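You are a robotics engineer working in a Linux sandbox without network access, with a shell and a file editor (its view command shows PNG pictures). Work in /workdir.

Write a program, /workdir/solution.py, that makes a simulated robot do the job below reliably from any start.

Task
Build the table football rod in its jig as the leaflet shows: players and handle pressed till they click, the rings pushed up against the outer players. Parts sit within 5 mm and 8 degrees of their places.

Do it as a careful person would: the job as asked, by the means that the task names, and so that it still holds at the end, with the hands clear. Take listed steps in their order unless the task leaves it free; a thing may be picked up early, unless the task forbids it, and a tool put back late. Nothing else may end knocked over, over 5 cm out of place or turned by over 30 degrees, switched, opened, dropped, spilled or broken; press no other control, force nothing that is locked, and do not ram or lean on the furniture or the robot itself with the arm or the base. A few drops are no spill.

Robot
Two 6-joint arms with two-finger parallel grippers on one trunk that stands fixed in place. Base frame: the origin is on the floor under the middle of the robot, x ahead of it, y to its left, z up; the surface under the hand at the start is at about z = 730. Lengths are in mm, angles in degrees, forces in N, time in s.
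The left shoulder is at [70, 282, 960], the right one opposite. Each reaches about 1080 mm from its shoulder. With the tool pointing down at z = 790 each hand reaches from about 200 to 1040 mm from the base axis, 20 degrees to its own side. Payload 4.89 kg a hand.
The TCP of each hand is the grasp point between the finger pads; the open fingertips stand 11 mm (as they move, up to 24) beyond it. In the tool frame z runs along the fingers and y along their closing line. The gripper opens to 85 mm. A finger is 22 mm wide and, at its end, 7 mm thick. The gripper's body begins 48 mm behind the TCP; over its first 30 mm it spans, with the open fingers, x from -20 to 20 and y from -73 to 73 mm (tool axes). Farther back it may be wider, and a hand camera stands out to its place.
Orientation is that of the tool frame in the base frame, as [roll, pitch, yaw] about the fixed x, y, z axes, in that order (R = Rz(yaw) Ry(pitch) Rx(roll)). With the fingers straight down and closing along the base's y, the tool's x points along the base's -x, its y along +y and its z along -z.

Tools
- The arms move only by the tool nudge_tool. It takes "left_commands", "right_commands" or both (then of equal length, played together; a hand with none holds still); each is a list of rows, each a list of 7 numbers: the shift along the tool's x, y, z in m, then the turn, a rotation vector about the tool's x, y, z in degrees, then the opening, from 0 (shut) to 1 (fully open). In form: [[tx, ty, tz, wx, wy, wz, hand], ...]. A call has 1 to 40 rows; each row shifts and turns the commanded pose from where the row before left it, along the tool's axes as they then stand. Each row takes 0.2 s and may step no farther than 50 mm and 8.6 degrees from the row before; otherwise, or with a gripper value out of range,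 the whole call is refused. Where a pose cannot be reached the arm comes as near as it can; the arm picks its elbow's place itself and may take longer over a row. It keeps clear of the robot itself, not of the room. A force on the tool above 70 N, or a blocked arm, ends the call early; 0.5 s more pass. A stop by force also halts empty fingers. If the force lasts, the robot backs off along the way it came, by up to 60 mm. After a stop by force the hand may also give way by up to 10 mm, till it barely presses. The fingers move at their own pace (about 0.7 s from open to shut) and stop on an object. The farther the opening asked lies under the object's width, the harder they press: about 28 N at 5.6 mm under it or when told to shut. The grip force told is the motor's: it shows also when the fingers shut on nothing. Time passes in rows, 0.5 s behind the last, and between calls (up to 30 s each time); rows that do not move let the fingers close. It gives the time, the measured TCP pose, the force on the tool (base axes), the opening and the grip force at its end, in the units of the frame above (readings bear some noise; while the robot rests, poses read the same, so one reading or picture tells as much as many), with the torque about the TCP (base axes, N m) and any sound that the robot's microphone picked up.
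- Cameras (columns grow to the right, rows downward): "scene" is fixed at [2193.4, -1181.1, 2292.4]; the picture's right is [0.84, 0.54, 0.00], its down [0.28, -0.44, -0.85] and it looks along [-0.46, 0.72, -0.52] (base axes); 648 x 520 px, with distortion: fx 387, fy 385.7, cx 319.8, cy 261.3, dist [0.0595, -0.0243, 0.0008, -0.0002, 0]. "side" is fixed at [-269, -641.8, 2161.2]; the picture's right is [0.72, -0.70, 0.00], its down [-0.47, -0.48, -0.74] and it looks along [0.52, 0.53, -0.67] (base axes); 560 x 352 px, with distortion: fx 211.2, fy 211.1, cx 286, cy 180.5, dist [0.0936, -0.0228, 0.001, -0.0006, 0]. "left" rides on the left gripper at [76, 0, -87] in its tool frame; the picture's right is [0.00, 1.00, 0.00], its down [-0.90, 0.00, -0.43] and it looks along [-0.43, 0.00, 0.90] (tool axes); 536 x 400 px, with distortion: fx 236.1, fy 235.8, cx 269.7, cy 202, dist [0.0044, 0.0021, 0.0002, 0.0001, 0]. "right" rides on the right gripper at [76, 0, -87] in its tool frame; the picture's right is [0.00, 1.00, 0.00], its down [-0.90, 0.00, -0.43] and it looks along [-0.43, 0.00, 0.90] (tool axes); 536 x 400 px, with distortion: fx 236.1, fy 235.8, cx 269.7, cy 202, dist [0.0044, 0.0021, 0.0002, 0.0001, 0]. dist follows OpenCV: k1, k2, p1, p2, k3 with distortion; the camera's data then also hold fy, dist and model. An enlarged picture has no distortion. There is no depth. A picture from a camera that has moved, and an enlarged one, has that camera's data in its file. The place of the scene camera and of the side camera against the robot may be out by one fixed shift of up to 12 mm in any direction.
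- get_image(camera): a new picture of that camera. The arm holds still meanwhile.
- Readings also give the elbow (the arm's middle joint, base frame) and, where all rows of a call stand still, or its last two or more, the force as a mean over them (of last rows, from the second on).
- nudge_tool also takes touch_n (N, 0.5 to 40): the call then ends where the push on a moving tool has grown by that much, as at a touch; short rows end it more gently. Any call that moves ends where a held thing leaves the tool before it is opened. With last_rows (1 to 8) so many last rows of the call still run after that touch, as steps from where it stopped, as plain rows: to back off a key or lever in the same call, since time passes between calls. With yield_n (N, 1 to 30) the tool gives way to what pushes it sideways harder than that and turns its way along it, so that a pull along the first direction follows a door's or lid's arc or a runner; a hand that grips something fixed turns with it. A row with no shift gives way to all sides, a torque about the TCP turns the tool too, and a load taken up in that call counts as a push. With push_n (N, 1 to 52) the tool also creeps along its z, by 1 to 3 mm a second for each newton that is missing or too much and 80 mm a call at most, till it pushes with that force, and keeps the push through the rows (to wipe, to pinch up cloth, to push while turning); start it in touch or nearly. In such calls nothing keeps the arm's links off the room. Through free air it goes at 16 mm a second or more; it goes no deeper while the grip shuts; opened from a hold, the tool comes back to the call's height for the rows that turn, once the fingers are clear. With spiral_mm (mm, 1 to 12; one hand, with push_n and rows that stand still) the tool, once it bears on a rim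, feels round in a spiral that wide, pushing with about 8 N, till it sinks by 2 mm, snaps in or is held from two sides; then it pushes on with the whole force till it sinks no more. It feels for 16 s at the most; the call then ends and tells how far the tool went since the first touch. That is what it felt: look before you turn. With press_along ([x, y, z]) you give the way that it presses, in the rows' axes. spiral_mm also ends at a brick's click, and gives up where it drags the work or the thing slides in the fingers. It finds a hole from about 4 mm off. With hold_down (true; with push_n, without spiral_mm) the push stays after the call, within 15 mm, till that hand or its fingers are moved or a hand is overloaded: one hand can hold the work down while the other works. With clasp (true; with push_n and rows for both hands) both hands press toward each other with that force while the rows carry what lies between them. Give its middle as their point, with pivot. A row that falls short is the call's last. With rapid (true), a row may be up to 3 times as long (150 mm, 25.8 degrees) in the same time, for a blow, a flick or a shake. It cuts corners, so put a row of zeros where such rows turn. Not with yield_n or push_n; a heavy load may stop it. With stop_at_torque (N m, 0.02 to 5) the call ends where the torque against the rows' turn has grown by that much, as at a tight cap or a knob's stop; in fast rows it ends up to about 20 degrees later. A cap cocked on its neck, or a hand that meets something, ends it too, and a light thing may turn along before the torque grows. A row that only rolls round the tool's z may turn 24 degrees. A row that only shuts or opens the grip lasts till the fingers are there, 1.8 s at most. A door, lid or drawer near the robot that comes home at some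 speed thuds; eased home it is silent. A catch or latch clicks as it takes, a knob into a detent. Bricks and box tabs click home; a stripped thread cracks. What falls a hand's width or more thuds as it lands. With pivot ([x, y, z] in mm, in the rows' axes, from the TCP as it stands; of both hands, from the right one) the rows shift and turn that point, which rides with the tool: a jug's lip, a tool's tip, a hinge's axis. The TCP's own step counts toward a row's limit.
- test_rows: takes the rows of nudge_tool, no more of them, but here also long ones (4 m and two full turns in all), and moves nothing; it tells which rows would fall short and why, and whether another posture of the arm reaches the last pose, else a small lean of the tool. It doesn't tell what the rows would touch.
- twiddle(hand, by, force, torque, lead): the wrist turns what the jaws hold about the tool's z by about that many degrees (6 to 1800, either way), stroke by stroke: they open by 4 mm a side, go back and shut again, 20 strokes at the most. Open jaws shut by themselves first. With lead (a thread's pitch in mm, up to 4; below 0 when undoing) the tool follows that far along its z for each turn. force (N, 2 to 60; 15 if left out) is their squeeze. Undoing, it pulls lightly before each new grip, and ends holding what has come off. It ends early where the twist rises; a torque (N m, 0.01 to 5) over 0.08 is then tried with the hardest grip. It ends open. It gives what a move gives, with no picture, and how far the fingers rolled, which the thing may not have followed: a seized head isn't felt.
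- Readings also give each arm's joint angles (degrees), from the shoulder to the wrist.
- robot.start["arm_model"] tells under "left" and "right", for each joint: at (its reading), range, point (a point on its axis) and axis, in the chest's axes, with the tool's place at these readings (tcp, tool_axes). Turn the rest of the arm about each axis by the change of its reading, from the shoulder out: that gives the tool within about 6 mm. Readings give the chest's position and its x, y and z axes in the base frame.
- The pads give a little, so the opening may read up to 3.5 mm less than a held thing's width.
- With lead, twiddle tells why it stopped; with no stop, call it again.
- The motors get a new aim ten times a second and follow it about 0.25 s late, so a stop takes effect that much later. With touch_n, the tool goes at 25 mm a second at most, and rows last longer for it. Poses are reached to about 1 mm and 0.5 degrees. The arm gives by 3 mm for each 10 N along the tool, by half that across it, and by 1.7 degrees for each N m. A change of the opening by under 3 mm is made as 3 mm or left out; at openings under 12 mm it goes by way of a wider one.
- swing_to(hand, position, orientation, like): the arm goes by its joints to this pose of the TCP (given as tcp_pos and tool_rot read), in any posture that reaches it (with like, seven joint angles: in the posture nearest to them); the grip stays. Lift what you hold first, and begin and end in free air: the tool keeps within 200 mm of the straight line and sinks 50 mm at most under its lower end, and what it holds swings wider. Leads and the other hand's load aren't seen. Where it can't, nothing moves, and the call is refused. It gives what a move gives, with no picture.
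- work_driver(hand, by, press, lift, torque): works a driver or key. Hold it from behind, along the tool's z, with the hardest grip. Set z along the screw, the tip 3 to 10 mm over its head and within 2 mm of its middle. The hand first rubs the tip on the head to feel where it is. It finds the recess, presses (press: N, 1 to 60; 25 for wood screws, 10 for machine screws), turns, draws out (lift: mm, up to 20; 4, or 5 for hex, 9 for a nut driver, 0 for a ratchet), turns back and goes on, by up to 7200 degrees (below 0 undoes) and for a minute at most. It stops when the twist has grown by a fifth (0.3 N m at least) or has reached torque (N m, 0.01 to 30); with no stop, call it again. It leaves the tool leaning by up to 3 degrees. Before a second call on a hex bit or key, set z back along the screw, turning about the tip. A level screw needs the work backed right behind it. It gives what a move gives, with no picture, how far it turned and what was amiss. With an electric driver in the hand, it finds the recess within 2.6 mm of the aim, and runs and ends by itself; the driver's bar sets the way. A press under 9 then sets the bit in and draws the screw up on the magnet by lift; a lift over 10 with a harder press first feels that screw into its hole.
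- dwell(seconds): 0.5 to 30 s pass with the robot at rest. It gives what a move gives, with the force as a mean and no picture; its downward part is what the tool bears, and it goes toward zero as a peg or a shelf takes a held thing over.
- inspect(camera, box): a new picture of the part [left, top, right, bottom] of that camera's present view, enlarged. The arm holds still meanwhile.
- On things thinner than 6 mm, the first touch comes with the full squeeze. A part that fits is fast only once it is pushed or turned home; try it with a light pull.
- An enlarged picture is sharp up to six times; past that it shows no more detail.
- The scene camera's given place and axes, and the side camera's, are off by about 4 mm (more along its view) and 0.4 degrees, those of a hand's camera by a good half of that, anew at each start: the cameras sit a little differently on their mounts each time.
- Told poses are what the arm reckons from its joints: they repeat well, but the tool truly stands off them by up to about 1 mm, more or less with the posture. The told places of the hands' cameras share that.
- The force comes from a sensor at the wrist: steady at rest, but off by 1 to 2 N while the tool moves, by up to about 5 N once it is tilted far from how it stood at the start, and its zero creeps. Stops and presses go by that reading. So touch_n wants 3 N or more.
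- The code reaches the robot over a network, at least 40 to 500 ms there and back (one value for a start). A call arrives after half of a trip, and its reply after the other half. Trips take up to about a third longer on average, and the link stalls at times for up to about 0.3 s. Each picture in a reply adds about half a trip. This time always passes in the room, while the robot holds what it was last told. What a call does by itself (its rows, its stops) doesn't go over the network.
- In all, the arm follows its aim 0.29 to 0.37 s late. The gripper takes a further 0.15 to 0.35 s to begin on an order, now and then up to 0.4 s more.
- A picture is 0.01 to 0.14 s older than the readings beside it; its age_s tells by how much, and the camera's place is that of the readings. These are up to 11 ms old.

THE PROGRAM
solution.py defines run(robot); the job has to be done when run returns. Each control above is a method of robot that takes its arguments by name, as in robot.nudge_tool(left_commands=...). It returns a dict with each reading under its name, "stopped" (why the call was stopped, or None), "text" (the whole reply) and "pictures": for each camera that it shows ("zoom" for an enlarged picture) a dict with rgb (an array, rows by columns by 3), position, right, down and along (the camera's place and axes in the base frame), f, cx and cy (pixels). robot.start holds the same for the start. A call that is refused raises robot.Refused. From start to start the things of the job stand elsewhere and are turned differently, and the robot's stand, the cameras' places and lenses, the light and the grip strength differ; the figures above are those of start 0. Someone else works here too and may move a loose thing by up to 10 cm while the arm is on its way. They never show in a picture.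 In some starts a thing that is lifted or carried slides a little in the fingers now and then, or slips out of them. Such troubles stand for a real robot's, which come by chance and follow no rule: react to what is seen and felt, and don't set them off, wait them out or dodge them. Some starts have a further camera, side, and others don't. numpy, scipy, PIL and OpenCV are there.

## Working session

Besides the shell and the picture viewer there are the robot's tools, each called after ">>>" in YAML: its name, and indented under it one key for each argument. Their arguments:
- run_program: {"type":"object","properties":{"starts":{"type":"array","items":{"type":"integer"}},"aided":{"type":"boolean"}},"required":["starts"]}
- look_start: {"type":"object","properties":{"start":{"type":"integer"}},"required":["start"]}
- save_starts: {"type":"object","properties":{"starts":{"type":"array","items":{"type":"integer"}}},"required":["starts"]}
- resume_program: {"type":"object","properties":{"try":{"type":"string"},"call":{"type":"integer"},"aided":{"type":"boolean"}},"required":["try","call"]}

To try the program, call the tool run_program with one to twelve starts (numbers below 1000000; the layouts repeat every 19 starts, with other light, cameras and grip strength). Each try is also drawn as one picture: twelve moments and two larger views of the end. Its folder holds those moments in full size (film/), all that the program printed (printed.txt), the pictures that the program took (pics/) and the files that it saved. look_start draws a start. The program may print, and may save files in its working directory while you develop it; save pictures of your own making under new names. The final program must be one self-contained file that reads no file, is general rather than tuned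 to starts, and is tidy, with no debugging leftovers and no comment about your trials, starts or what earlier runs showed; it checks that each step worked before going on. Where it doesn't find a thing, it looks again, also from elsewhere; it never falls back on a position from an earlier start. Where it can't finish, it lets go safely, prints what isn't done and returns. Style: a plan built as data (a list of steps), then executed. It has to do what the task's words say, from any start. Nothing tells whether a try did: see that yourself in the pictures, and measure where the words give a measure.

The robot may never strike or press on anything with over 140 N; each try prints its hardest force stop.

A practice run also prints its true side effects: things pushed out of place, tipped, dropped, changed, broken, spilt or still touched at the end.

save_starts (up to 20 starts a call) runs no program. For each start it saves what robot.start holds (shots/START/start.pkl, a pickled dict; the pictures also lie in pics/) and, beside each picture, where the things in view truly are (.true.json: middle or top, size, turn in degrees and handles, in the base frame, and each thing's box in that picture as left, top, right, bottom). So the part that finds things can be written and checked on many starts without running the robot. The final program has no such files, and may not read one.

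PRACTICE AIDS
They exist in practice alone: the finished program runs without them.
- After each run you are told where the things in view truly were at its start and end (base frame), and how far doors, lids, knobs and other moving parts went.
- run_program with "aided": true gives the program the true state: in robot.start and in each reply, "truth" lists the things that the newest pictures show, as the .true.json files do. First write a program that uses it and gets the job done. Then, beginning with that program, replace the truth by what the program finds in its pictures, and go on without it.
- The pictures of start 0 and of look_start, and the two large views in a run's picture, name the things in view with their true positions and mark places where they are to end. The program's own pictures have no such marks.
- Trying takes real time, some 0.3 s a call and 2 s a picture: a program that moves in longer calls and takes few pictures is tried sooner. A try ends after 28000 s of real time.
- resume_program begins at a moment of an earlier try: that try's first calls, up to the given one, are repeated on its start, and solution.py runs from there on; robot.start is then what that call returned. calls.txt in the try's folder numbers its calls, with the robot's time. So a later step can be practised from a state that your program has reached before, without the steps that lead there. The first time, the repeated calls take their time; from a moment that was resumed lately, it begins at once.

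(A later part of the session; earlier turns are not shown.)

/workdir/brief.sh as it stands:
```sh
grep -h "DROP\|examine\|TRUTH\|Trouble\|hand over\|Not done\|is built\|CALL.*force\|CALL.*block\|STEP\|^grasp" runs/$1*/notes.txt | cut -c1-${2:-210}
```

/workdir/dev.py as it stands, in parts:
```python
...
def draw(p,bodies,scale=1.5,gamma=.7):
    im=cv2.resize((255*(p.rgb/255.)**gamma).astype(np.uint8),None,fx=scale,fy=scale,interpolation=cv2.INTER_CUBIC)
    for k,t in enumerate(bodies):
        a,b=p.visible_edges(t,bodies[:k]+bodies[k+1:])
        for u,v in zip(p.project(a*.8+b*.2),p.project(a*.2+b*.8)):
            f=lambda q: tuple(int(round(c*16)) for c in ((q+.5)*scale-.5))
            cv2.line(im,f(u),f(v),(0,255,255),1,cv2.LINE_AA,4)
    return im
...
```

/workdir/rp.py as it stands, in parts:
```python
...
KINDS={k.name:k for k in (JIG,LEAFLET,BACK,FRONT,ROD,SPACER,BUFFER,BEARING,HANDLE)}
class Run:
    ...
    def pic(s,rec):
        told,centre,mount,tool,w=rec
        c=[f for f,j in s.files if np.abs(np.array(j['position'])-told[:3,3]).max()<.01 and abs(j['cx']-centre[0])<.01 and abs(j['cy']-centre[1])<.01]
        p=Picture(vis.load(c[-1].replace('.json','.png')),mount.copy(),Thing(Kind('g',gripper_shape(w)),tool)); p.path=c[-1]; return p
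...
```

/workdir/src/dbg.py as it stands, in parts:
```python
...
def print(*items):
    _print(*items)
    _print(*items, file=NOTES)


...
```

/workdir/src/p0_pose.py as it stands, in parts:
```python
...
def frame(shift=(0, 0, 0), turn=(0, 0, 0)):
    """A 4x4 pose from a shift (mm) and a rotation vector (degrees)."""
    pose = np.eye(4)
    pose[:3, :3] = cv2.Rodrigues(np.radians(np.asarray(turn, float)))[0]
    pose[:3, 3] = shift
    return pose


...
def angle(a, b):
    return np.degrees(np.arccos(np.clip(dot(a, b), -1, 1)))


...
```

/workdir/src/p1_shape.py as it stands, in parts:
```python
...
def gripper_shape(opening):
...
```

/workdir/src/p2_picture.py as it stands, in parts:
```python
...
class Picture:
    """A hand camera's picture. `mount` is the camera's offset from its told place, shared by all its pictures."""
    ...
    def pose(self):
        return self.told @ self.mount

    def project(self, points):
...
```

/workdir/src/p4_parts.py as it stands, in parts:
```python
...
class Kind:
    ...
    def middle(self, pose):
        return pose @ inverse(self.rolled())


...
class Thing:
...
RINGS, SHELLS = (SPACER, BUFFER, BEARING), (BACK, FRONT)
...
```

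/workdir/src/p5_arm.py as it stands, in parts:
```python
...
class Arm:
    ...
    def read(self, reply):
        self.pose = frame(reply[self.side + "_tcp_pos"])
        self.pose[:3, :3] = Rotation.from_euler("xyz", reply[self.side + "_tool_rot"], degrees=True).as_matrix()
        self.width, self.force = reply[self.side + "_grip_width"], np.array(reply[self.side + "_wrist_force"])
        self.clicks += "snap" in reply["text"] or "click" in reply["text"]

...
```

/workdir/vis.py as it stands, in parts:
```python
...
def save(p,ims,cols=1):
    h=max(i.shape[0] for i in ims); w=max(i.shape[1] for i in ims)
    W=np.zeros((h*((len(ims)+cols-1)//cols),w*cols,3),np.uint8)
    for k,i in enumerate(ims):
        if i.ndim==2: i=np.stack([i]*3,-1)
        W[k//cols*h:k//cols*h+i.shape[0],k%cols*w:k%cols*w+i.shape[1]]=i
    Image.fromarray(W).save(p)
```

>>> run_program:
  starts: [3,4,11,19]
  aided: true

```text
start 3: the program ran to its end; ended at 572 s after 343 calls; force stops 0; side effects: rod spacer r on the floor; picture: runs/034_start3/film.png
truly, at the start (base frame, mm): player back shell middle [709.0, 383.0, 739.0], turned 150.0 degrees; player back shell middle [477.0, -302.0, 739.0], turned -173.0 degrees; player back shell middle [446.0, -98.0, 739.0], turned -174.0 degrees; football rod middle [731.0, -30.0, 758.0], turned 0.0 degrees; spacer middle [672.0, 124.0, 749.0], turned 0.0 degrees; buffer middle [672.0, -24.0, 751.0], turned 91.0 degrees; spacer middle [672.0, 199.0, 749.0], turned 0.0 degrees; buffer middle [672.0, -89.0, 751.0], turned -90.0 degrees; bearing middle [672.0, 55.0, 753.0], turned 180.0 degrees; player front shell middle [425.0, 69.0, 737.0], turned 19.0 degrees; player front shell middle [444.0, 337.0, 737.0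], turned 147.0 degrees; player front shell middle [543.0, -477.0, 737.0], turned -62.0 degrees; rod handle middle [672.0, -205.0, 750.0], turned -2.0 degrees; leaflet middle [916.0, -131.0, 863.0], turned -97.0 degrees
truly, at the end (base frame, mm): player back shell middle [557.0, 199.0, 770.0], turned -90.0 degrees; player back shell middle [557.0, -180.0, 770.0], turned -90.0 degrees; player back shell middle [557.0, 9.0, 770.0], turned -90.0 degrees; football rod middle [576.0, -26.0, 775.0], turned -180.0 degrees; spacer middle [672.0, 124.0, 749.0], turned 0.0 degrees; buffer middle [672.0, -24.0, 751.0], turned 91.0 degrees; spacer middle [1011.0, 410.0, 6.0], turned 125.0 degrees; buffer middle [672.0, -89.0, 751.0], turned -90.0 degrees; bearing middle [672.0, 55.0, 753.0], turned 180.0 degrees; player front shell middle [557.0, 9.0, 782.0], turned -90.0 degrees; player front shell middle [557.0, 199.0, 782.0], turned -90.0 degrees; player front shell middle [557.0, -180.0, 782.0], turned -90.0 degrees; rod handle middle [672.0, -205.0, 750.0], turned -2.0 degrees; wash nozzle middle [470.0, -840.0, 746.0], turned -90.0 degrees; wash nozzle middle [530.0, -840.0, 746.0], turned -90.0 degrees; wash nozzle middle [590.0, -840.0, 746.0], turned -90.0 degrees
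Trouble in 'lay the rod': the rod slipped out of the fingers
Trouble in 'thread the left spacer': the spacer slipped out of the fingers
Trouble in 'thread the left spacer': the spacer lies where no hand can take it
Trouble in 'thread the left spacer': the spacer lies where no hand can take it
Trouble in 'thread the left spacer': the spacer lies where no hand can take it
Trouble in 'thread the left spacer': the spacer lies where no hand can take it
Not done: thread the left spacer; thread the left buffer; thread the right spacer; thread the right buffer; thread the bearing; put the handle on; press the handle home; push the right rings up; push the left rings up

start 4: the program ran to its end; ended at 1969 s after 1074 calls; force stops 0; side effects: none; picture: runs/034_start4/film.png
truly, at the start (base frame, mm): player back shell middle [506.0, 353.0, 739.0], turned -69.0 degrees; player back shell middle [465.0, -185.0, 739.0], turned 160.0 degrees; player back shell middle [544.0, -400.0, 739.0], turned -169.0 degrees; football rod middle [781.0, -80.0, 758.0], turned 0.0 degrees; spacer middle [722.0, 74.0, 749.0], turned 0.0 degrees; buffer middle [722.0, -74.0, 751.0], turned 91.0 degrees; spacer middle [722.0, 149.0, 749.0], turned 0.0 degrees; buffer middle [722.0, -139.0, 751.0], turned -90.0 degrees; bearing middle [722.0, 5.0, 753.0], turned 180.0 degrees; player front shell middle [462.0, 145.0, 737.0], turned 150.0 degrees; player front shell middle [478.0, -32.0, 737.0], turned -171.0 degrees; player front shell middle [584.0, -560.0, 737.0], turned -125.0 degrees; rod handle middle [722.0, -255.0, 750.0], turned -2.0 degrees; leaflet middle [992.0, -74.0, 863.0], turned -91.0 degrees
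truly, at the end (base frame, mm): player back shell middle [607.0, 149.0, 770.0], turned -90.0 degrees; player back shell middle [606.0, -39.0, 770.0], turned -90.0 degrees; player back shell middle [606.0, -230.0, 770.0], turned -90.0 degrees; football rod middle [625.0, -73.0, 775.0], turned 180.0 degrees; spacer middle [624.0, -253.0, 774.0], turned 0.0 degrees; buffer middle [624.0, -273.0, 774.0], turned 180.0 degrees; spacer middle [626.0, 172.0, 774.0], turned 0.0 degrees; buffer middle [626.0, 192.0, 774.0], turned 2.0 degrees; bearing middle [624.0, -297.0, 774.0], turned 180.0 degrees; player front shell middle [607.0, 149.0, 782.0], turned -90.0 degrees; player front shell middle [606.0, -40.0, 782.0], turned -90.0 degrees; player front shell middle [606.0, -230.0, 782.0], turned -90.0 degrees; rod handle middle [624.0, -373.0, 774.0], turned 0.0 degrees
Trouble in 'lay the rod': the rod slipped out of the fingers
Trouble in 'thread the left spacer': the spacer slipped out of the fingers
Trouble in 'thread the left buffer': the buffer slipped out of the fingers
Trouble in 'thread the right spacer': the spacer slipped out of the fingers
Trouble in 'thread the right spacer': the spacer lies where no hand can take it
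Trouble in 'thread the right spacer': the spacer lies where no hand can take it
Trouble in 'thread the right buffer': the buffer lies where no hand can take it
Trouble in 'thread the right buffer': the buffer slipped out of the fingers
Trouble in 'thread the right buffer': the buffer lies where no hand can take it
Trouble in 'thread the bearing': the bearing slipped out of the fingers
Trouble in 'put the handle on': the handle slipped out of the fingers
The rod is built.

start 11: the program ran to its end; ended at 325 s after 179 calls; force stops 0; side effects: none; picture: runs/034_start11/film.png
truly, at the start (base frame, mm): player back shell middle [457.0, 410.0, 739.0], turned -100.0 degrees; player back shell middle [366.0, -103.0, 739.0], turned -17.0 degrees; player back shell middle [456.0, -476.0, 739.0], turned 46.0 degrees; football rod middle [681.0, -30.0, 758.0], turned 0.0 degrees; spacer middle [622.0, 124.0, 749.0], turned 0.0 degrees; buffer middle [622.0, -24.0, 751.0], turned 91.0 degrees; spacer middle [622.0, 199.0, 749.0], turned 0.0 degrees; buffer middle [622.0, -89.0, 751.0], turned -90.0 degrees; bearing middle [622.0, 55.0, 753.0], turned 180.0 degrees; player front shell middle [368.0, 227.0, 737.0], turned -161.0 degrees; player front shell middle [356.0, 52.0, 737.0], turned -8.0 degrees; player front shell middle [453.0, -323.0, 737.0], turned -121.0 degrees; rod handle middle [622.0, -205.0, 750.0], turned -2.0 degrees; leaflet middle [826.0, -106.0, 863.0], turned -93.0 degrees
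truly, at the end (base frame, mm): player back shell middle [506.0, 199.0, 770.0], turned -90.0 degrees; player back shell middle [506.0, 10.0, 770.0], turned -90.0 degrees; player back shell middle [506.0, -180.0, 770.0], turned -90.0 degrees; football rod middle [653.0, -31.0, 740.0], turned 10.0 degrees; spacer middle [622.0, 124.0, 749.0], turned 0.0 degrees; buffer middle [622.0, -24.0, 751.0], turned 91.0 degrees; spacer middle [622.0, 199.0, 749.0], turned 0.0 degrees; buffer middle [622.0, -89.0, 751.0], turned -90.0 degrees; bearing middle [622.0, 55.0, 753.0], turned 180.0 degrees; player front shell middle [368.0, 227.0, 737.0], turned -161.0 degrees; player front shell middle [356.0, 52.0, 737.0], turned -8.0 degrees; player front shell middle [453.0, -323.0, 737.0], turned -121.0 degrees; rod handle middle [622.0, -205.0, 750.0], turned -2.0 degrees; wash nozzle middle [420.0, -840.0, 746.0], turned -90.0 degrees; wash nozzle middle [480.0, -840.0, 746.0], turned -90.0 degrees; wash nozzle middle [540.0, -840.0, 746.0], turned -90.0 degrees
Trouble in 'lay the rod': the rod slipped out of the fingers
Trouble in 'lay the rod': the rod lies where no hand can take it
Trouble in 'lay the rod': the rod lies where no hand can take it
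Trouble in 'lay the rod': the rod lies where no hand can take it
Trouble in 'lay the rod': the rod lies where no hand can take it
Not done: lay the rod; lay the left front shell; press the left player shut; lay the middle front shell; press the middle player shut; lay the right front shell; press the right player shut; thread the left spacer; thread the left buffer; thread the right spacer; thread the right buffer; thread the bearing; put the handle on; press the handle home; push the right rings up; push the left rings up

start 19: the program ran to its end; ended at 346 s after 152 calls; force stops 0; side effects: none; picture: runs/034_start19/film.png
truly, at the start (base frame, mm): player back shell middle [520.0, 353.0, 739.0], turned -62.0 degrees; player back shell middle [617.0, -378.0, 739.0], turned -135.0 degrees; player back shell middle [499.0, -356.0, 739.0], turned 172.0 degrees; football rod middle [781.0, -80.0, 758.0], turned 0.0 degrees; spacer middle [722.0, 74.0, 749.0], turned 0.0 degrees; buffer middle [722.0, -74.0, 751.0], turned 91.0 degrees; spacer middle [722.0, 149.0, 749.0], turned 0.0 degrees; buffer middle [722.0, -139.0, 751.0], turned -90.0 degrees; bearing middle [722.0, 5.0, 753.0], turned 180.0 degrees; player front shell middle [658.0, 320.0, 737.0], turned 35.0 degrees; player front shell middle [468.0, -1.0, 737.0], turned 134.0 degrees; player front shell middle [548.0, -565.0, 737.0], turned -18.0 degrees; rod handle middle [722.0, -255.0, 750.0], turned -2.0 degrees
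truly, at the end (base frame, mm): player back shell middle [606.0, 150.0, 770.0], turned -90.0 degrees; player back shell middle [606.0, -230.0, 770.0], turned -90.0 degrees; player back shell middle [606.0, -40.0, 770.0], turned -90.0 degrees; football rod middle [756.0, -81.0, 740.0], turned 178.0 degrees; spacer middle [722.0, 74.0, 749.0], turned 0.0 degrees; buffer middle [722.0, -74.0, 751.0], turned 174.0 degrees; spacer middle [722.0, 149.0, 749.0], turned 0.0 degrees; buffer middle [722.0, -139.0, 751.0], turned -90.0 degrees; bearing middle [722.0, 5.0, 753.0], turned 180.0 degrees; player front shell middle [658.0, 320.0, 737.0], turned 35.0 degrees; player front shell middle [468.0, -1.0, 737.0], turned 134.0 degrees; player front shell middle [548.0, -565.0, 737.0], turned -18.0 degrees; rod handle middle [722.0, -255.0, 750.0], turned -2.0 degrees
Trouble in 'lay the rod': the rod slipped out of the fingers
Trouble in 'lay the rod': the rod lies where no hand can take it
Trouble in 'lay the rod': the rod lies where no hand can take it
Trouble in 'lay the rod': the rod lies where no hand can take it
Trouble in 'lay the rod': the rod lies where no hand can take it
Not done: lay the rod; lay the left front shell; press the left player shut; lay the middle front shell; press the middle player shut; lay the right front shell; press the right player shut; thread the left spacer; thread the left buffer; thread the right spacer; thread the right buffer; thread the bearing; put the handle on; press the handle home; push the right rings up; push the left rings up
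```

```bash
cd /workdir && bash brief.sh 034_start4 150 | sed -n '/lay the rod/,$p' | grep -v TRUTH; grep -h -A12 "^survey" runs/034_start4/notes.txt | cut -c1-120 | tail -50
```

```text
STEP lay the rod
grasp right (778.9 -81.6 771.6 | 121.4 120.7 12.7) 15.60 hold (-0.0 0.0 14.0 | 0.0 180.0 0.0) 0.00
      DROP rod (625.4 -76.2 804.7 | -127.3 -127.3 0.2) lean False call 137
Trouble in 'lay the rod': the rod slipped out of the fingers
STEP lay the rod
examine rod (625.6 -76.0 750.2 | 0.0 0.0 -89.9) -> (626.5 -76.0 774.5 | 0.1 0.1 -90.0) 0.87
grasp right (623.5 -76.3 788.2 | 120.8 121.2 12.4) 16.00 hold (-0.0 0.0 14.0 | 0.0 180.0 0.0) 0.00
STEP lay the left front shell
examine front shell (463.0 145.4 750.2 | -0.0 -0.0 -120.7) -> (481.9 180.8 730.1 | -0.9 0.4 -119.7) 0.94
examine front shell (481.9 180.8 750.2 | -0.0 -0.0 -119.7) -> (482.0 180.5 730.4 | -0.4 -0.3 -119.7) 0.86
grasp left (489.1 192.7 757.1 | -155.8 -89.9 -0.3) 27.90 hold (-15.0 0.0 26.6 | 0.0 180.0 0.0) 0.00
STEP press the left player shut
STEP lay the middle front shell
grasp left (477.1 -17.6 756.8 | -117.7 -136.2 0.0) 27.90 hold (-15.0 0.0 26.6 | 0.0 180.0 0.0) 0.00
STEP press the middle player shut
STEP lay the right front shell
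grasp right (572.0 -552.0 756.9 | -54.4 -171.5 -0.2) 27.90 hold (-15.0 0.0 26.6 | 0.0 180.0 0.0) 0.00
STEP press the right player shut
STEP thread the left spacer
grasp left (722.9 154.2 765.9 | 127.3 -127.1 0.0) 29.60 hold (5.5 0.0 16.8 | 0.0 180.0 0.0) 0.00
      DROP spacer (720.5 153.6 859.4 | 109.4 -107.2 -60.6) lean True call 330
Trouble in 'thread the left spacer': the spacer slipped out of the fingers
STEP thread the left spacer
examine spacer (708.9 153.3 750.2 | 0.0 0.0 100.0) -> (691.3 200.3 745.4 | -11.6 26.2 -136.1) 0.75
examine spacer (691.3 200.3 750.2 | -0.0 -0.0 -138.5) -> (691.5 200.2 745.2 | -5.6 12.8 -137.4) 0.86
grasp left (694.6 204.4 761.8 | -64.3 167.8 -2.0) 29.60 hold (5.5 0.0 16.8 | 0.0 180.0 0.0) 0.00
STEP thread the left buffer
grasp left (722.5 -74.2 765.8 | 127.5 -127.1 -0.2) 32.00 hold (-0.0 0.0 15.6 | 0.0 180.0 0.0) 0.00
      DROP buffer (722.7 -73.6 833.3 | -127.5 127.0 -0.1) lean False call 379
Trouble in 'thread the left buffer': the buffer slipped out of the fingers
STEP thread the left buffer
examine buffer (722.7 -73.7 750.2 | 0.0 0.0 90.2) -> (692.2 -53.1 756.7 | 11.0 -11.9 -105.5) 0.52
examine buffer (694.0 -50.0 750.2 | 0.0 0.0 20.0) -> (691.7 -53.5 758.0 | 7.0 -11.6 -114.6) 0.53
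examine buffer (814.0 518.0 750.2 | 0.0 0.0 20.0) -> (889.4 547.4 752.5 | 0.7 -26.4 -85.5) 0.33
examine buffer (889.4 547.4 750.2 | 0.0 0.0 -84.3) -> (885.5 556.1 761.0 | -3.6 2.3 -66.9) 0.42
examine buffer (878.0 238.0 750.2 | 0.0 0.0 90.0) -> (878.0 238.0 750.2 | 0.0 0.0 90.0) 0.00
examine buffer (932.0 -670.0 750.2 | 0.0 0.0 110.0) -> (932.0 -670.0 750.2 | 0.0 0.0 110.0) 0.00
grasp right (722.1 -140.6 766.8 | 127.5 -127.1 -0.2) 32.00 hold (-0.0 0.0 15.6 | 0.0 180.0 0.0) 0.00
STEP thread the right spacer
examine buffer (626.5 192.9 750.2 | 0.0 0.0 90.3) -> (626.5 192.9 750.2 | 0.0 0.0 90.3) 0.00
examine buffer (988.0 -684.0 750.2 | 0.0 0.0 160.0) -> (988.0 -684.0 750.2 | 0.0 0.0 160.0) 0.00
examine buffer (690.0 -52.0 750.2 | 0.0 0.0 10.0) -> (692.7 -51.0 754.3 | 14.3 6.5 -11.5) 0.55
grasp right (722.5 66.7 766.5 | -127.5 -127.0 -0.3) 29.60 hold (5.5 0.0 16.8 | 0.0 180.0 0.0) 0.00
      DROP spacer (663.3 -230.4 859.7 | -86.0 -93.3 25.9) lean True call 517
Trouble in 'thread the right spacer': the spacer slipped out of the fingers
STEP thread the right spacer
examine spacer (650.2 -220.6 750.2 | 0.0 0.0 -71.0) -> (664.2 -162.5 735.8 | 4.7 10.6 162.5) 0.35
examine spacer (664.2 -162.5 750.2 | 0.0 0.0 163.0) -> (665.4 -177.4 739.5 | -9.4 -60.6 13.7) 0.22
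examine spacer (640.0 -196.0 750.2 | 0.0 0.0 20.0) -> (626.8 -193.8 796.5 | 90.9 -63.7 74.3) 0.36
examine spacer (784.0 58.0 750.2 | 0.0 0.0 100.0) -> (718.2 -9.9 758.1 | -19.0 -27.4 -6.2) 0.42
examine spacer (718.2 -9.9 750.2 | 0.0 0.0 -10.8) -> (725.0 1.0 741.4 | -82.8 -74.2 -51.3) 0.36
examine spacer (782.0 -36.0 750.2 | 0.0 0.0 10.0) -> (775.9 -37.2 733.5 | -13.2 -30.4 -3.6) 0.33
examine spacer (590.0 -154.0 750.2 | 0.0 0.0 150.0) -> (624.3 -163.0 753.2 | -18.2 -0.6 179.0) 0.33
examine spacer (640.0 -196.0 750.2 | 0.0 0.0 20.0) -> (627.3 -193.9 795.7 | 87.6 -66.0 63.0) 0.41
examine spacer (784.0 58.0 750.2 | 0.0 0.0 10.0) -> (772.5 15.0 738.6 | -19.3 -28.1 -4.5) 0.31
examine spacer (772.5 15.0 750.2 | 0.0 0.0 -9.3) -> (773.9 -35.0 735.2 | 39.8 15.8 -172.1) 0.36
examine spacer (782.0 -40.0 750.2 | 0.0 0.0 10.0) -> (764.9 -112.7 752.1 | -46.1 5.0 173.0) 0.41
examine spacer (764.9 -112.7 750.2 | 0.0 0.0 178.3) -> (771.3 -155.2 735.9 | 21.3 6.9 -177.8) 0.29
examine spacer (728.0 -22.0 750.2 | 0.0 0.0 10.0) -> (770.1 -71.0 743.9 | 4.0 -32.0 0.8) 0.30
Trouble in 'thread the right spacer': the spacer lies where no hand can take it
STEP thread the right spacer
examine spacer (592.7 131.4 750.2 | 0.0 0.0 98.2) -> (597.2 146.4 775.3 | -80.6 -61.9 -78.9) 0.63
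Trouble in 'thread the right spacer': the spacer lies where no hand can take it
STEP thread the right spacer
examine spacer (597.2 146.4 750.2 | -0.0 -0.0 -104.4) -> (597.2 146.4 750.2 | -0.0 -0.0 -104.4) 0.00
examine spacer (640.0 -196.0 750.2 | 0.0 0.0 20.0) -> (626.3 -193.2 789.5 | 74.6 -65.0 72.9) 0.67
grasp right (624.4 -188.5 810.9 | 74.7 131.4 -23.6) 30.40 hold (21.4 0.0 5.2 | -0.0 -123.0 -0.0) 40
STEP thread the right buffer
Trouble in 'thread the right buffer': the buffer lies where no hand can take it
STEP thread the right buffer
examine buffer (693.5 -53.8 750.2 | -0.0 -0.0 -91.8) -> (692.5 -51.2 753.9 | 10.6 8.4 169.0) 0.54
examine buffer (970.0 -678.0 750.2 | 0.0 0.0 60.0) -> (970.0 -678.0 750.2 | 0.0 0.0 60.0) 0.00
examine buffer (692.0 -52.0 750.2 | 0.0 0.0 30.0) -> (690.9 -49.1 758.1 | -3.1 -1.6 -0.6) 0.60
grasp right (692.1 -48.3 773.0 | 0.7 178.2 -4.8) 31.60 hold (-0.0 0.0 15.6 | 0.0 180.0 0.0) 0.00
      DROP buffer (651.7 -265.4 834.5 | -83.8 -159.2 2.2) lean False call 793
Trouble in 'thread the right buffer': the buffer slipped out of the fingers
STEP thread the right buffer
examine buffer (651.8 -266.0 750.2 | 0.0 0.0 -55.5) -> (664.7 -169.0 763.3 | -44.1 49.8 156.4) 0.48
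examine buffer (664.7 -169.0 750.2 | 0.0 0.0 159.1) -> (664.4 -149.1 754.2 | 21.2 -9.7 -47.7) 0.54
examine buffer (664.0 -146.0 750.2 | 0.0 0.0 40.0) -> (665.2 -146.8 763.3 | 36.4 6.8 -172.7) 0.51
examine buffer (836.0 518.0 750.2 | 0.0 0.0 10.0) -> (888.6 549.1 754.3 | -0.4 -12.4 -29.3) 0.33
examine buffer (888.6 549.1 750.2 | 0.0 0.0 -29.2) -> (883.5 560.6 768.0 | -22.7 -14.2 -89.7) 0.36
examine buffer (878.0 238.0 750.2 | 0.0 0.0 90.0) -> (878.0 238.0 750.2 | 0.0 0.0 90.0) 0.00
examine buffer (926.0 -656.0 750.2 | 0.0 0.0 80.0) -> (926.0 -656.0 750.2 | 0.0 0.0 80.0) 0.00
Trouble in 'thread the right buffer': the buffer lies where no hand can take it
STEP thread the right buffer
examine buffer (662.7 -148.3 750.2 | 0.0 0.0 75.8) -> (665.8 -147.5 756.6 | 19.9 -30.2 -112.1) 0.55
examine buffer (662.0 -146.0 750.2 | 0.0 0.0 130.0) -> (665.1 -147.6 756.1 | -91.5 -51.4 -110.1) 0.65
grasp right (665.6 -147.5 771.3 | 175.4 -0.7 -32.8) 32.00 hold (13.3 0.0 5.1 | -0.0 -123.0 -0.0) 40
STEP thread the bearing
grasp right (722.8 1.0 767.6 | -127.5 -127.0 0.3) 35.60 hold (2.0 0.0 14.3 | 0.0 180.0 0.0) 0.00
      DROP bearing (674.2 -200.2 859.5 | 111.2 109.9 39.8) lean True call 951
Trouble in 'thread the bearing': the bearing slipped out of the fingers
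STEP thread the bearing
examine bearing (682.1 -196.6 750.2 | -0.0 -0.0 -93.0) -> (696.5 -170.6 750.0 | 2.0 -31.1 -0.8) 0.53
examine bearing (690.0 -170.0 750.2 | 0.0 0.0 30.0) -> (689.8 -171.0 746.3 | 38.3 -60.6 22.7) 0.75
grasp right (692.5 -169.3 764.4 | 21.6 171.4 -11.4) 36.00 hold (17.0 0.0 4.9 | -0.0 -123.0 -0.0) 40
STEP put the handle on
grasp right (721.8 -271.3 766.6 | 127.1 127.3 -0.1) 32.00 hold (15.0 0.0 15.7 | 0.0 180.0 0.0) 0.00
      DROP handle (625.4 -452.6 859.2 | -95.3 -99.7 17.3) lean True call 1016
Trouble in 'put the handle on': the handle slipped out of the fingers
STEP put the handle on
examine handle (616.8 -434.3 750.2 | 0.0 0.0 -79.2) -> (586.1 -410.5 745.8 | 5.4 -5.8 -92.4) 0.88
grasp right (586.3 -426.0 761.7 | -127.5 -122.6 6.2) 31.60 hold (15.0 0.0 15.7 | 0.0 180.0 0.0) 0.00
STEP press the handle home
STEP push the right rings up
STEP push the left rings up
The rod is built.
    front shell (463.0 145.4 729.3 | -0.0 -0.0 -120.7) 
    spacer (722.4 73.2 749.8 | 0.0 0.0 89.6) 
    bearing (724.0 4.5 752.2 | 0.0 0.0 88.4) 
    front shell (478.6 -31.6 729.3 | 0.0 0.0 -81.0) 
    buffer (723.0 -74.9 750.5 | 0.0 0.0 91.2) 
    rod (782.4 -80.8 757.7 | 0.0 0.0 -90.0) 
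    buffer (723.2 -139.9 749.9 | 0.0 0.0 90.1) 
    back shell (464.7 -184.7 728.5 | -0.0 -0.0 -109.6) 
--
survey 
    jig (605.8 -41.0 730.2 | 0.0 -0.0 -0.0) 
    leaflet (902.0 -76.0 730.2 | 0.0 0.0 0.0) 
    bearing (723.0 4.0 750.8 | 0.0 0.0 91.2) 
    buffer (693.7 -54.0 747.8 | -0.0 -0.0 -92.4) 
    handle (722.8 -255.6 749.7 | 0.0 0.0 -89.7)
   looks spacer (650.4 -199.6 768.2 | 22.7 -18.1 38.1) 0.34
   looks spacer (627.8 -193.9 794.3 | 21.5 -15.9 95.4) 0.47
examine spacer (640.0 -196.0 750.2 | 0.0 0.0 20.0) -> (627.3 -193.9 795.7 | 87.6 -66.0 63.0) 0.41
      TRUTH ([626.0, -193.0, 788.0], 5.0, 0, [782.0, 794.0]) ([626.0, 172.0, 774.0], 0.0, 90, [753.0, 795.0])
   looks spacer (775.5 16.9 753.5 | -11.7 -28.5 -37.0) 0.23
   looks spacer (781.3 -14.2 740.6 | 1.5 -5.5 -170.0) 0.23
examine spacer (784.0 58.0 750.2 | 0.0 0.0 10.0) -> (772.5 15.0 738.6 | -19.3 -28.1 -4.5) 0.31
--
survey 
    jig (605.8 -41.0 730.2 | 0.0 -0.0 -0.0) 
    leaflet (902.0 -76.0 730.2 | 0.0 0.0 0.0) 
    spacer (592.7 131.4 750.5 | 0.0 0.0 98.2) 
    bearing (722.9 3.7 750.7 | 0.0 0.0 92.0) 
    buffer (693.5 -53.8 748.5 | -0.0 -0.0 -91.8) 
    handle (722.7 -255.7 749.3 | 0.0 0.0 -89.7)
Trouble in 'thread the right spacer': the spacer lies where no hand can take it
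STEP thread the right spacer
   looks spacer (601.3 146.5 785.7 | 4.3 5.0 -177.2) 0.45
   looks spacer (596.0 145.3 778.4 | 2.5 5.0 -104.3) 0.31
examine spacer (592.7 131.4 750.2 | 0.0 0.0 98.2) -> (597.2 146.4 775.3 | -80.6 -61.9 -78.9) 0.63
      TRUTH ([626.0, -193.0, 788.0], 5.0, 0, [782.0, 794.0]) ([626.0, 172.0, 774.0], 0.0, 90, [753.0, 795.0])
--
survey 
    jig (605.8 -41.0 730.2 | 0.0 -0.0 -0.0) 
    leaflet (902.0 -76.0 730.2 | 0.0 0.0 0.0) 
    bearing (722.6 3.7 750.7 | 0.0 0.0 92.2) 
    buffer (662.7 -148.3 751.7 | 0.0 0.0 75.8) 
    handle (722.6 -255.8 749.1 | 0.0 0.0 -89.4)
look buffer (3.2 7.1 -0.3 | 0.0 0.0 -1.4) 0.55
Trouble in 'thread the right buffer': the buffer lies where no hand can take it
STEP thread the right buffer
   looks buffer (663.3 -147.8 757.7 | 35.6 -19.7 -136.3) 0.96
   looks buffer (661.0 -145.4 759.2 | -25.3 -6.1 130.3) 1.00
examine buffer (662.7 -148.3 750.2 | 0.0 0.0 75.8) -> (665.8 -147.5 756.6 | 19.9 -30.2 -112.1) 0.55
      TRUTH ([662.0, -147.0, 756.0], 58.0, 180, [742.0, 770.0]) ([626.0, 197.0, 774.0], 178.0, 90, [757.0, 791.0])
```

```bash
cd /workdir && bash brief.sh 034_start3 150 | sed -n '/lay the rod/,$p' | grep -v TRUTH | head -50; bash brief.sh 034_start11 150 | sed -n '/lay the rod/,$p' | head -20; bash brief.sh 034_start19 150 | sed -n '/lay the rod/,$p' | head -20
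```

```text
STEP lay the rod
grasp right (728.7 -30.2 771.2 | 121.2 120.6 12.8) 15.60 hold (-0.0 0.0 14.0 | 0.0 180.0 0.0) 0.00
      DROP rod (575.6 -24.5 805.1 | -126.9 -127.1 -0.2) lean False call 120
Trouble in 'lay the rod': the rod slipped out of the fingers
STEP lay the rod
examine rod (576.2 -24.7 750.0 | 0.0 0.0 -89.7) -> (576.2 -24.7 750.0 | 0.0 0.0 -89.7) 0.00
examine rod (576.0 -24.0 750.0 | 0.0 0.0 90.0) -> (575.9 -24.8 774.7 | 0.0 0.0 -90.0) 0.91
grasp left (573.4 -24.3 788.5 | 120.9 121.1 12.6) 15.60 hold (-0.0 0.0 14.0 | 0.0 180.0 0.0) 0.00
STEP lay the left front shell
grasp left (452.0 351.1 756.4 | -158.0 -86.2 -0.4) 27.90 hold (-15.0 0.0 26.6 | 0.0 180.0 0.0) 0.00
STEP press the left player shut
STEP lay the middle front shell
grasp left (429.8 55.3 756.7 | 145.8 -104.8 0.1) 27.90 hold (-15.0 0.0 26.6 | 0.0 180.0 0.0) 0.00
STEP press the middle player shut
STEP lay the right front shell
grasp right (529.2 -484.2 756.4 | 43.6 -174.4 0.3) 27.90 hold (-15.0 0.0 26.6 | 0.0 180.0 0.0) 0.00
STEP press the right player shut
STEP thread the left spacer
grasp left (674.7 205.2 767.0 | 120.6 -121.5 -12.4) 28.80 hold (5.5 0.0 16.8 | 0.0 180.0 0.0) 0.00
      DROP spacer (576.0 298.9 791.4 | 127.1 -127.3 -0.3) lean False call 296
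Trouble in 'thread the left spacer': the spacer slipped out of the fingers
STEP thread the left spacer
examine spacer (575.5 293.4 750.0 | 0.0 0.0 89.9) -> (541.3 200.4 792.3 | 10.5 -3.8 177.7) 0.61
examine spacer (541.3 200.4 750.0 | 0.0 0.0 177.9) -> (550.6 193.5 772.3 | 5.0 -5.7 94.2) 0.71
Trouble in 'thread the left spacer': the spacer lies where no hand can take it
STEP thread the left spacer
examine spacer (550.6 193.5 750.0 | 0.0 0.0 94.3) -> (548.0 200.0 774.7 | -15.0 20.7 -177.6) 0.80
Trouble in 'thread the left spacer': the spacer lies where no hand can take it
STEP thread the left spacer
examine spacer (548.0 200.0 750.0 | 0.0 0.0 179.5) -> (547.1 198.6 776.3 | 43.1 -4.5 155.6) 0.75
Trouble in 'thread the left spacer': the spacer lies where no hand can take it
STEP thread the left spacer
examine spacer (547.1 198.6 750.0 | 0.0 0.0 161.4) -> (546.9 200.0 771.5 | 98.5 -25.9 138.6) 0.85
Trouble in 'thread the left spacer': the spacer lies where no hand can take it
Not done: thread the left spacer; thread the left buffer; thread the right spacer; thread the right buffer; thread the bearing; put the handle on; pre
STEP lay the rod
grasp right (678.6 -30.0 770.6 | 121.1 120.5 12.8) 15.60 hold (-0.0 0.0 14.0 | 0.0 180.0 0.0) 0.00
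      DROP rod (592.2 -29.0 834.3 | 122.9 123.5 9.0) lean False call 112
Trouble in 'lay the rod': the rod slipped out of the fingers
STEP lay the rod
examine rod (594.3 -29.2 749.6 | 0.0 0.0 -89.7) -> (594.3 -29.2 749.6 | 0.0 0.0 -89.7) 0.00
      TRUTH ([653.0, -31.0, 740.0], 10.0, 90, [727.0, 754.0]) ([622.0, -205.0, 750.0], -2.0, 90, [734.0, 766.0])
examine rod (652.0 -28.0 749.6 | 0.0 0.0 90.0) -> (648.0 -29.9 748.0 | -0.3 -0.3 -89.9) 0.68
      TRUTH ([653.0, -31.0, 740.0], 10.0, 90, [727.0, 754.0]) ([622.0, -205.0, 750.0], -2.0, 90, [734.0, 766.0])
Trouble in 'lay the rod': the rod lies where no hand can take it
STEP lay the rod
examine rod (648.0 -29.9 749.6 | 0.0 0.0 -89.9) -> (654.5 -32.5 737.2 | 0.6 0.7 -89.7) 0.89
      TRUTH ([653.0, -31.0, 740.0], 10.0, 90, [727.0, 754.0]) ([622.0, -205.0, 750.0], -2.0, 90, [734.0, 766.0])
Trouble in 'lay the rod': the rod lies where no hand can take it
STEP lay the rod
examine rod (654.5 -32.5 749.6 | 0.0 0.0 -89.7) -> (652.3 -33.3 742.0 | 1.1 1.1 -89.4) 0.79
      TRUTH ([653.0, -31.0, 740.0], 10.0, 90, [727.0, 754.0]) ([622.0, -205.0, 750.0], -2.0, 90, [734.0, 766.0])
Trouble in 'lay the rod': the rod lies where no hand can take it
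STEP lay the rod
examine rod (652.3 -33.3 749.6 | 0.0 0.0 -89.4) -> (653.7 -30.7 739.1 | 0.5 0.6 -89.7) 0.95
STEP lay the rod
grasp right (778.1 -80.1 770.7 | 121.0 121.1 12.7) 15.70 hold (-0.0 0.0 14.0 | 0.0 180.0 0.0) 0.00
      DROP rod (725.7 -80.6 834.0 | 120.9 121.1 12.8) lean False call 112
Trouble in 'lay the rod': the rod slipped out of the fingers
STEP lay the rod
examine rod (728.7 -80.6 749.4 | 0.0 0.0 -89.9) -> (753.7 -72.6 741.1 | -2.5 -2.4 -93.0) 0.58
      TRUTH ([756.0, -81.0, 740.0], 178.0, 90, [724.0, 757.0]) ([722.0, -255.0, 750.0], -2.0, 90, [734.0, 766.0])
Trouble in 'lay the rod': the rod lies where no hand can take it
STEP lay the rod
examine rod (753.7 -72.6 749.4 | -0.0 -0.0 -93.1) -> (755.5 -81.1 739.6 | 0.2 0.2 -91.0) 0.90
      TRUTH ([756.0, -81.0, 740.0], 178.0, 90, [724.0, 757.0]) ([722.0, -255.0, 750.0], -2.0, 90, [734.0, 766.0])
Trouble in 'lay the rod': the rod lies where no hand can take it
STEP lay the rod
examine rod (755.5 -81.1 749.4 | -0.0 -0.0 -91.0) -> (755.9 -81.3 738.9 | 0.4 0.4 -90.9) 0.93
      TRUTH ([756.0, -81.0, 740.0], 178.0, 90, [724.0, 757.0]) ([722.0, -255.0, 750.0], -2.0, 90, [734.0, 766.0])
Trouble in 'lay the rod': the rod lies where no hand can take it
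STEP lay the rod
examine rod (755.9 -81.3 749.4 | -0.0 -0.0 -90.9) -> (755.7 -81.2 739.3 | 0.4 0.4 -90.9) 0.91
      TRUTH ([756.0, -81.0, 740.0], 178.0, 90, [724.0, 757.0]) ([722.0, -255.0, 750.0], -2.0, 90, [734.0, 766.0])
Trouble in 'lay the rod': the rod lies where no hand can take it
```

```bash
cd /workdir && cat > cases.py <<'E'
from rp import *
import dev,ast
dev.note=lambda *a: None
def collect(names):
    out=[]
    for name in names:
        R=Run(name); L=open(R.dir+'/notes.txt').read().split('\n')
        groups=[]
        for i,e in enumerate(R.log):
            if len(e['pics'])==3:
                key=(e['kind'],e['pics'][0][0][:3,3].tobytes())
                if not groups or groups[-1][0]!=key: groups.append((key,[]))
                groups[-1][1].append(i)
        ex=[]
        for n,l in enumerate(L):
            if l.startswith('examine'):
                looks=[float(x.split()[-1]) for x in L[max(0,n-2):n] if x.startswith('   looks')]
                if max(looks)<=0.15: continue
                m=re.match(r'examine (.*?) \((.*?) \| (.*?)\) -> \((.*?) \| (.*?)\) (.*)',l)
                f=lambda s:[float(x) for x in s.split()]
                t=next(x for x in L[n:] if 'TRUTH' in x)
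                truth=[ast.literal_eval(x) for x in re.findall(r'\(\[.*?\]\)',t)]
                ex.append(dict(run=name,kind=m[1],spot=frame(f(m[2]),f(m[3])),old=(frame(f(m[4]),f(m[5])),float(m[6])),truth=truth))
        g=0
        for e in ex:
            for k in range(g,min(g+3,len(groups))):
                rec=R.log[groups[k][1][0]]
                if rec['kind']==e['kind'] and abs(rec['pics'][1][3][1,3]-e['spot'][1,3])<9:
                    e['pics']=[(R.pic(r).path,r) for r in rec['pics']]; e['known']=rec['hiders']; out.append(e); g=k+1; break
    return out
def load(e):
    pics=[Picture(vis.load(f),r[2].copy(),Thing(Kind('g',gripper_shape(r[4])),r[3])) for f,r in e['pics']]
    return KINDS[e['kind']],pics,e['spot'],[Thing(KINDS[k],p) for k,p in e['known']]
def judge(e,kind,pose):
    mid=kind.middle(pose)[:3,3]
    if not e['truth']: return 999,0,0
    t=min(e['truth'],key=lambda t:np.linalg.norm(np.array(t[0])-mid))
    tilt=angle(pose[:3,2 if kind in SHELLS else 0],np.array([0,0,1.]))
    dt=abs(tilt-t[2]) if kind in SHELLS else min(abs(tilt-t[2]),abs(180-tilt-t[2]))
    return np.linalg.norm(np.array(t[0])-mid),dt,t[2]
def near(e): return min([np.hypot(*(np.array(t[0][:2])-e['spot'][:2,3])) for t in e['truth']]+[999])
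if __name__=='__main__':
    C=collect(sys.argv[1:]); pickle.dump(C,open('cases.pkl','wb')); print(len(C))
    for n,e in enumerate(C): print(n,e['run'],e['kind'],'true at %.0f'%near(e),'old: err %.1f tilt err %.0f (%.0f)'%judge(e,KINDS[e['kind']],e['old'][0]),e['old'][1])
E
python3 cases.py 032_start14 032_start16 033_start7 033_start13 034_start3 034_start4 034_start11 034_start19
```

```text
99
0 032_start14 back shell true at 83 old: err 18.9 tilt err 16 (0) 0.38
1 032_start14 back shell true at 1 old: err 2.3 tilt err 1 (0) 0.79
2 032_start14 back shell true at 97 old: err 2.0 tilt err 178 (0) 0.76
3 032_start14 back shell true at 4 old: err 2.1 tilt err 0 (180) 0.78
4 032_start14 back shell true at 1 old: err 2.2 tilt err 0 (0) 0.71
5 032_start14 back shell true at 32 old: err 2.7 tilt err 2 (0) 0.79
6 032_start14 back shell true at 1 old: err 2.3 tilt err 1 (0) 0.77
7 032_start14 front shell true at 14 old: err 0.9 tilt err 3 (10) 0.7
8 032_start14 front shell true at 1 old: err 0.5 tilt err 0 (23) 0.77
9 032_start14 front shell true at 41 old: err 0.8 tilt err 0 (180) 0.77
10 032_start14 front shell true at 1 old: err 0.8 tilt err 1 (0) 0.79
11 032_start14 spacer true at 1 old: err 0.7 tilt err 0 (90) 0.75
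12 032_start16 back shell true at 71 old: err 3.3 tilt err 0 (90) 0.78
13 032_start16 back shell true at 3 old: err 2.8 tilt err 0 (0) 0.86
14 032_start16 back shell true at 30 old: err 2.1 tilt err 0 (0) 0.8
15 032_start16 back shell true at 19 old: err 2.8 tilt err 0 (0) 0.84
16 032_start16 front shell true at 8 old: err 1.6 tilt err 0 (0) 0.85
17 032_start16 front shell true at 21 old: err 0.8 tilt err 0 (0) 0.9
18 032_start16 front shell true at 5 old: err 0.8 tilt err 1 (0) 0.8
19 033_start7 rod true at 1 old: err 69.3 tilt err 6 (90) 0.5
20 033_start7 rod true at 1 old: err 2.2 tilt err 0 (90) 0.72
21 033_start7 buffer true at 3 old: err 1.7 tilt err 0 (90) 0.85
22 033_start7 handle true at 23 old: err 1.3 tilt err 1 (90) 0.76
23 033_start13 back shell true at 65 old: err 2.4 tilt err 0 (0) 0.84
24 033_start13 back shell true at 1 old: err 2.3 tilt err 0 (0) 0.67
25 033_start13 back shell true at 1 old: err 2.2 tilt err 1 (0) 0.77
26 033_start13 spacer true at 84 old: err 0.9 tilt err 4 (0) 0.67
27 033_start13 spacer true at 1 old: err 1.5 tilt err 8 (0) 0.46
28 033_start13 spacer true at 6 old: err 1.3 tilt err 3 (0) 0.5
29 033_start13 spacer true at 742 old: err 792.7 tilt err 12 (0) 0.03
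30 033_start13 spacer true at 149 old: err 97.6 tilt err 83 (0) 0.61
31 033_start13 spacer true at 96 old: err 156.7 tilt err 65 (0) 0.34
32 033_start13 spacer true at 136 old: err 141.5 tilt err 61 (0) 0.28
33 033_start13 spacer true at 3 old: err 1.0 tilt err 4 (0) 0.49
34 033_start13 spacer true at 6 old: err 1.3 tilt err 7 (0) 0.5
35 033_start13 spacer true at 743 old: err 787.2 tilt err 78 (0) 0.17
36 033_start13 spacer true at 152 old: err 89.5 tilt err 70 (0) 0.48
37 033_start13 spacer true at 89 old: err 0.4 tilt err 4 (0) 0.74
38 033_start13 buffer true at 2 old: err 0.5 tilt err 0 (90) 0.85
39 033_start13 handle true at 14 old: err 0.9 tilt err 0 (90) 0.83
40 034_start3 rod true at 1 old: err 25.0 tilt err 0 (90) 0.0
41 034_start3 rod true at 2 old: err 1.2 tilt err 0 (90) 0.91
42 034_start3 spacer true at 195 old: err 157.5 tilt err 7 (90) 0.61
43 034_start3 spacer true at 151 old: err 141.8 tilt err 7 (90) 0.71
44 034_start3 spacer true at 140 old: err 147.7 tilt err 9 (90) 0.8
45 034_start3 spacer true at 145 old: err 148.0 tilt err 31 (90) 0.75
46 034_start3 spacer true at 145 old: err 148.1 tilt err 70 (90) 0.85
47 034_start4 rod true at 1 old: err 1.2 tilt err 0 (90) 0.87
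48 034_start4 front shell true at 39 old: err 1.3 tilt err 1 (0) 0.94
49 034_start4 front shell true at 1 old: err 1.2 tilt err 0 (0) 0.86
50 034_start4 spacer true at 51 old: err 1.5 tilt err 1 (90) 0.75
51 034_start4 spacer true at 1 old: err 1.7 tilt err 0 (90) 0.86
52 034_start4 buffer true at 38 old: err 2.2 tilt err 55 (34) 0.52
53 034_start4 buffer true at 2 old: err 3.2 tilt err 56 (34) 0.53
54 034_start4 buffer true at 582 old: err 630.1 tilt err 39 (34) 0.33
55 034_start4 buffer true at 630 old: err 637.2 tilt err 56 (34) 0.42
56 034_start4 buffer true at 571 old: err 571.0 tilt err 0 (90) 0.0
57 034_start4 buffer true at 1 old: err 23.8 tilt err 0 (90) 0.0
58 034_start4 buffer true at 699 old: err 698.8 tilt err 56 (34) 0.0
59 034_start4 buffer true at 2 old: err 1.8 tilt err 48 (34) 0.55
60 034_start4 spacer true at 37 old: err 71.5 tilt err 88 (0) 0.35
61 034_start4 spacer true at 49 old: err 64.4 tilt err 33 (0) 0.22
62 034_start4 spacer true at 14 old: err 8.6 tilt err 10 (0) 0.36
63 034_start4 spacer true at 195 old: err 204.6 tilt err 28 (90) 0.42
64 034_start4 spacer true at 204 old: err 200.3 tilt err 71 (90) 0.36
65 034_start4 spacer true at 221 old: err 223.0 tilt err 59 (0) 0.33
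66 034_start4 spacer true at 53 old: err 46.0 tilt err 78 (0) 0.33
67 034_start4 spacer true at 14 old: err 7.9 tilt err 14 (0) 0.41
68 034_start4 spacer true at 195 old: err 217.6 tilt err 28 (90) 0.31
69 034_start4 spacer true at 215 old: err 222.8 tilt err 64 (0) 0.36
70 034_start4 spacer true at 219 old: err 164.4 tilt err 60 (0) 0.41
71 034_start4 spacer true at 160 old: err 158.9 tilt err 76 (0) 0.29
72 034_start4 spacer true at 199 old: err 193.9 tilt err 58 (0) 0.3
73 034_start4 spacer true at 53 old: err 38.6 tilt err 89 (90) 0.63
74 034_start4 spacer true at 39 old: err 45.3 tilt err 0 (90) 0.0
75 034_start4 spacer true at 14 old: err 1.5 tilt err 1 (0) 0.67
76 034_start4 buffer true at 3 old: err 2.2 tilt err 49 (34) 0.54
77 034_start4 buffer true at 686 old: err 685.9 tilt err 56 (34) 0.0
78 034_start4 buffer true at 1 old: err 3.0 tilt err 54 (34) 0.6
79 034_start4 buffer true at 119 old: err 23.3 tilt err 58 (180) 0.48
80 034_start4 buffer true at 22 old: err 3.7 tilt err 90 (180) 0.54
81 034_start4 buffer true at 2 old: err 8.0 tilt err 66 (180) 0.51
82 034_start4 buffer true at 384 old: err 439.7 tilt err 12 (90) 0.33
83 034_start4 buffer true at 439 old: err 445.6 tilt err 23 (90) 0.36
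84 034_start4 buffer true at 573 old: err 573.4 tilt err 90 (180) 0.0
85 034_start4 buffer true at 1 old: err 3.9 tilt err 89 (180) 0.55
86 034_start4 buffer true at 1 old: err 3.2 tilt err 12 (180) 0.65
87 034_start4 bearing true at 27 old: err 9.0 tilt err 33 (26) 0.53
88 034_start4 bearing true at 2 old: err 2.2 tilt err 1 (26) 0.75
89 034_start4 handle true at 39 old: err 0.5 tilt err 0 (90) 0.88
90 034_start11 rod true at 59 old: err 59.5 tilt err 0 (90) 0.0
91 034_start11 rod true at 3 old: err 9.5 tilt err 0 (90) 0.68
92 034_start11 rod true at 5 old: err 3.5 tilt err 1 (90) 0.89
93 034_start11 rod true at 2 old: err 3.1 tilt err 1 (90) 0.79
94 034_start11 rod true at 2 old: err 1.2 tilt err 1 (90) 0.95
95 034_start19 rod true at 27 old: err 8.8 tilt err 3 (90) 0.58
96 034_start19 rod true at 9 old: err 0.6 tilt err 0 (90) 0.9
97 034_start19 rod true at 1 old: err 1.1 tilt err 1 (90) 0.93
98 034_start19 rod true at 0 old: err 0.8 tilt err 1 (90) 0.91
```

```bash
cd /workdir && cat > t16.py <<'E'
from cases import *
C=pickle.load(open('cases.pkl','rb')); ims=[]
for n in map(int,sys.argv[1:]):
    kind,pics,spot,known=load(C[n]); pose=C[n]['old'][0]
    for p in pics:
        c=np.clip(p.project(pose[:3,3]).astype(int),(90,65),(536-90,400-65)); im=draw(p,[Thing(kind,pose)],3.0,.55)
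        ims.append(im[3*(c[1]-65):3*(c[1]+65),3*(c[0]-90):3*(c[0]+90)])
vis.save('v/a.png',ims,3)
E
python3 t16.py 53 81 62
```

```text
Traceback (most recent call last):
  File "/workdir/t16.py", line 4, in <module>
    kind,pics,spot,known=load(C[n]); pose=C[n]['old'][0]
                         ~~~~^^^^^^
  File "/workdir/cases.py", line 32, in load
    pics=[Picture(vis.load(f),r[2].copy(),Thing(Kind('g',gripper_shape(r[4])),r[3])) for f,r in e['pics']]
                  ~~~~~~~~^^^
  File "/workdir/vis.py", line 6, in load
    c['rgb']=np.array(Image.open(path).convert('RGB'))
                      ~~~~~~~~~~^^^^^^
PIL.UnidentifiedImageError: cannot identify image file 'runs/034_start4/pics/455_zoom.json'
```

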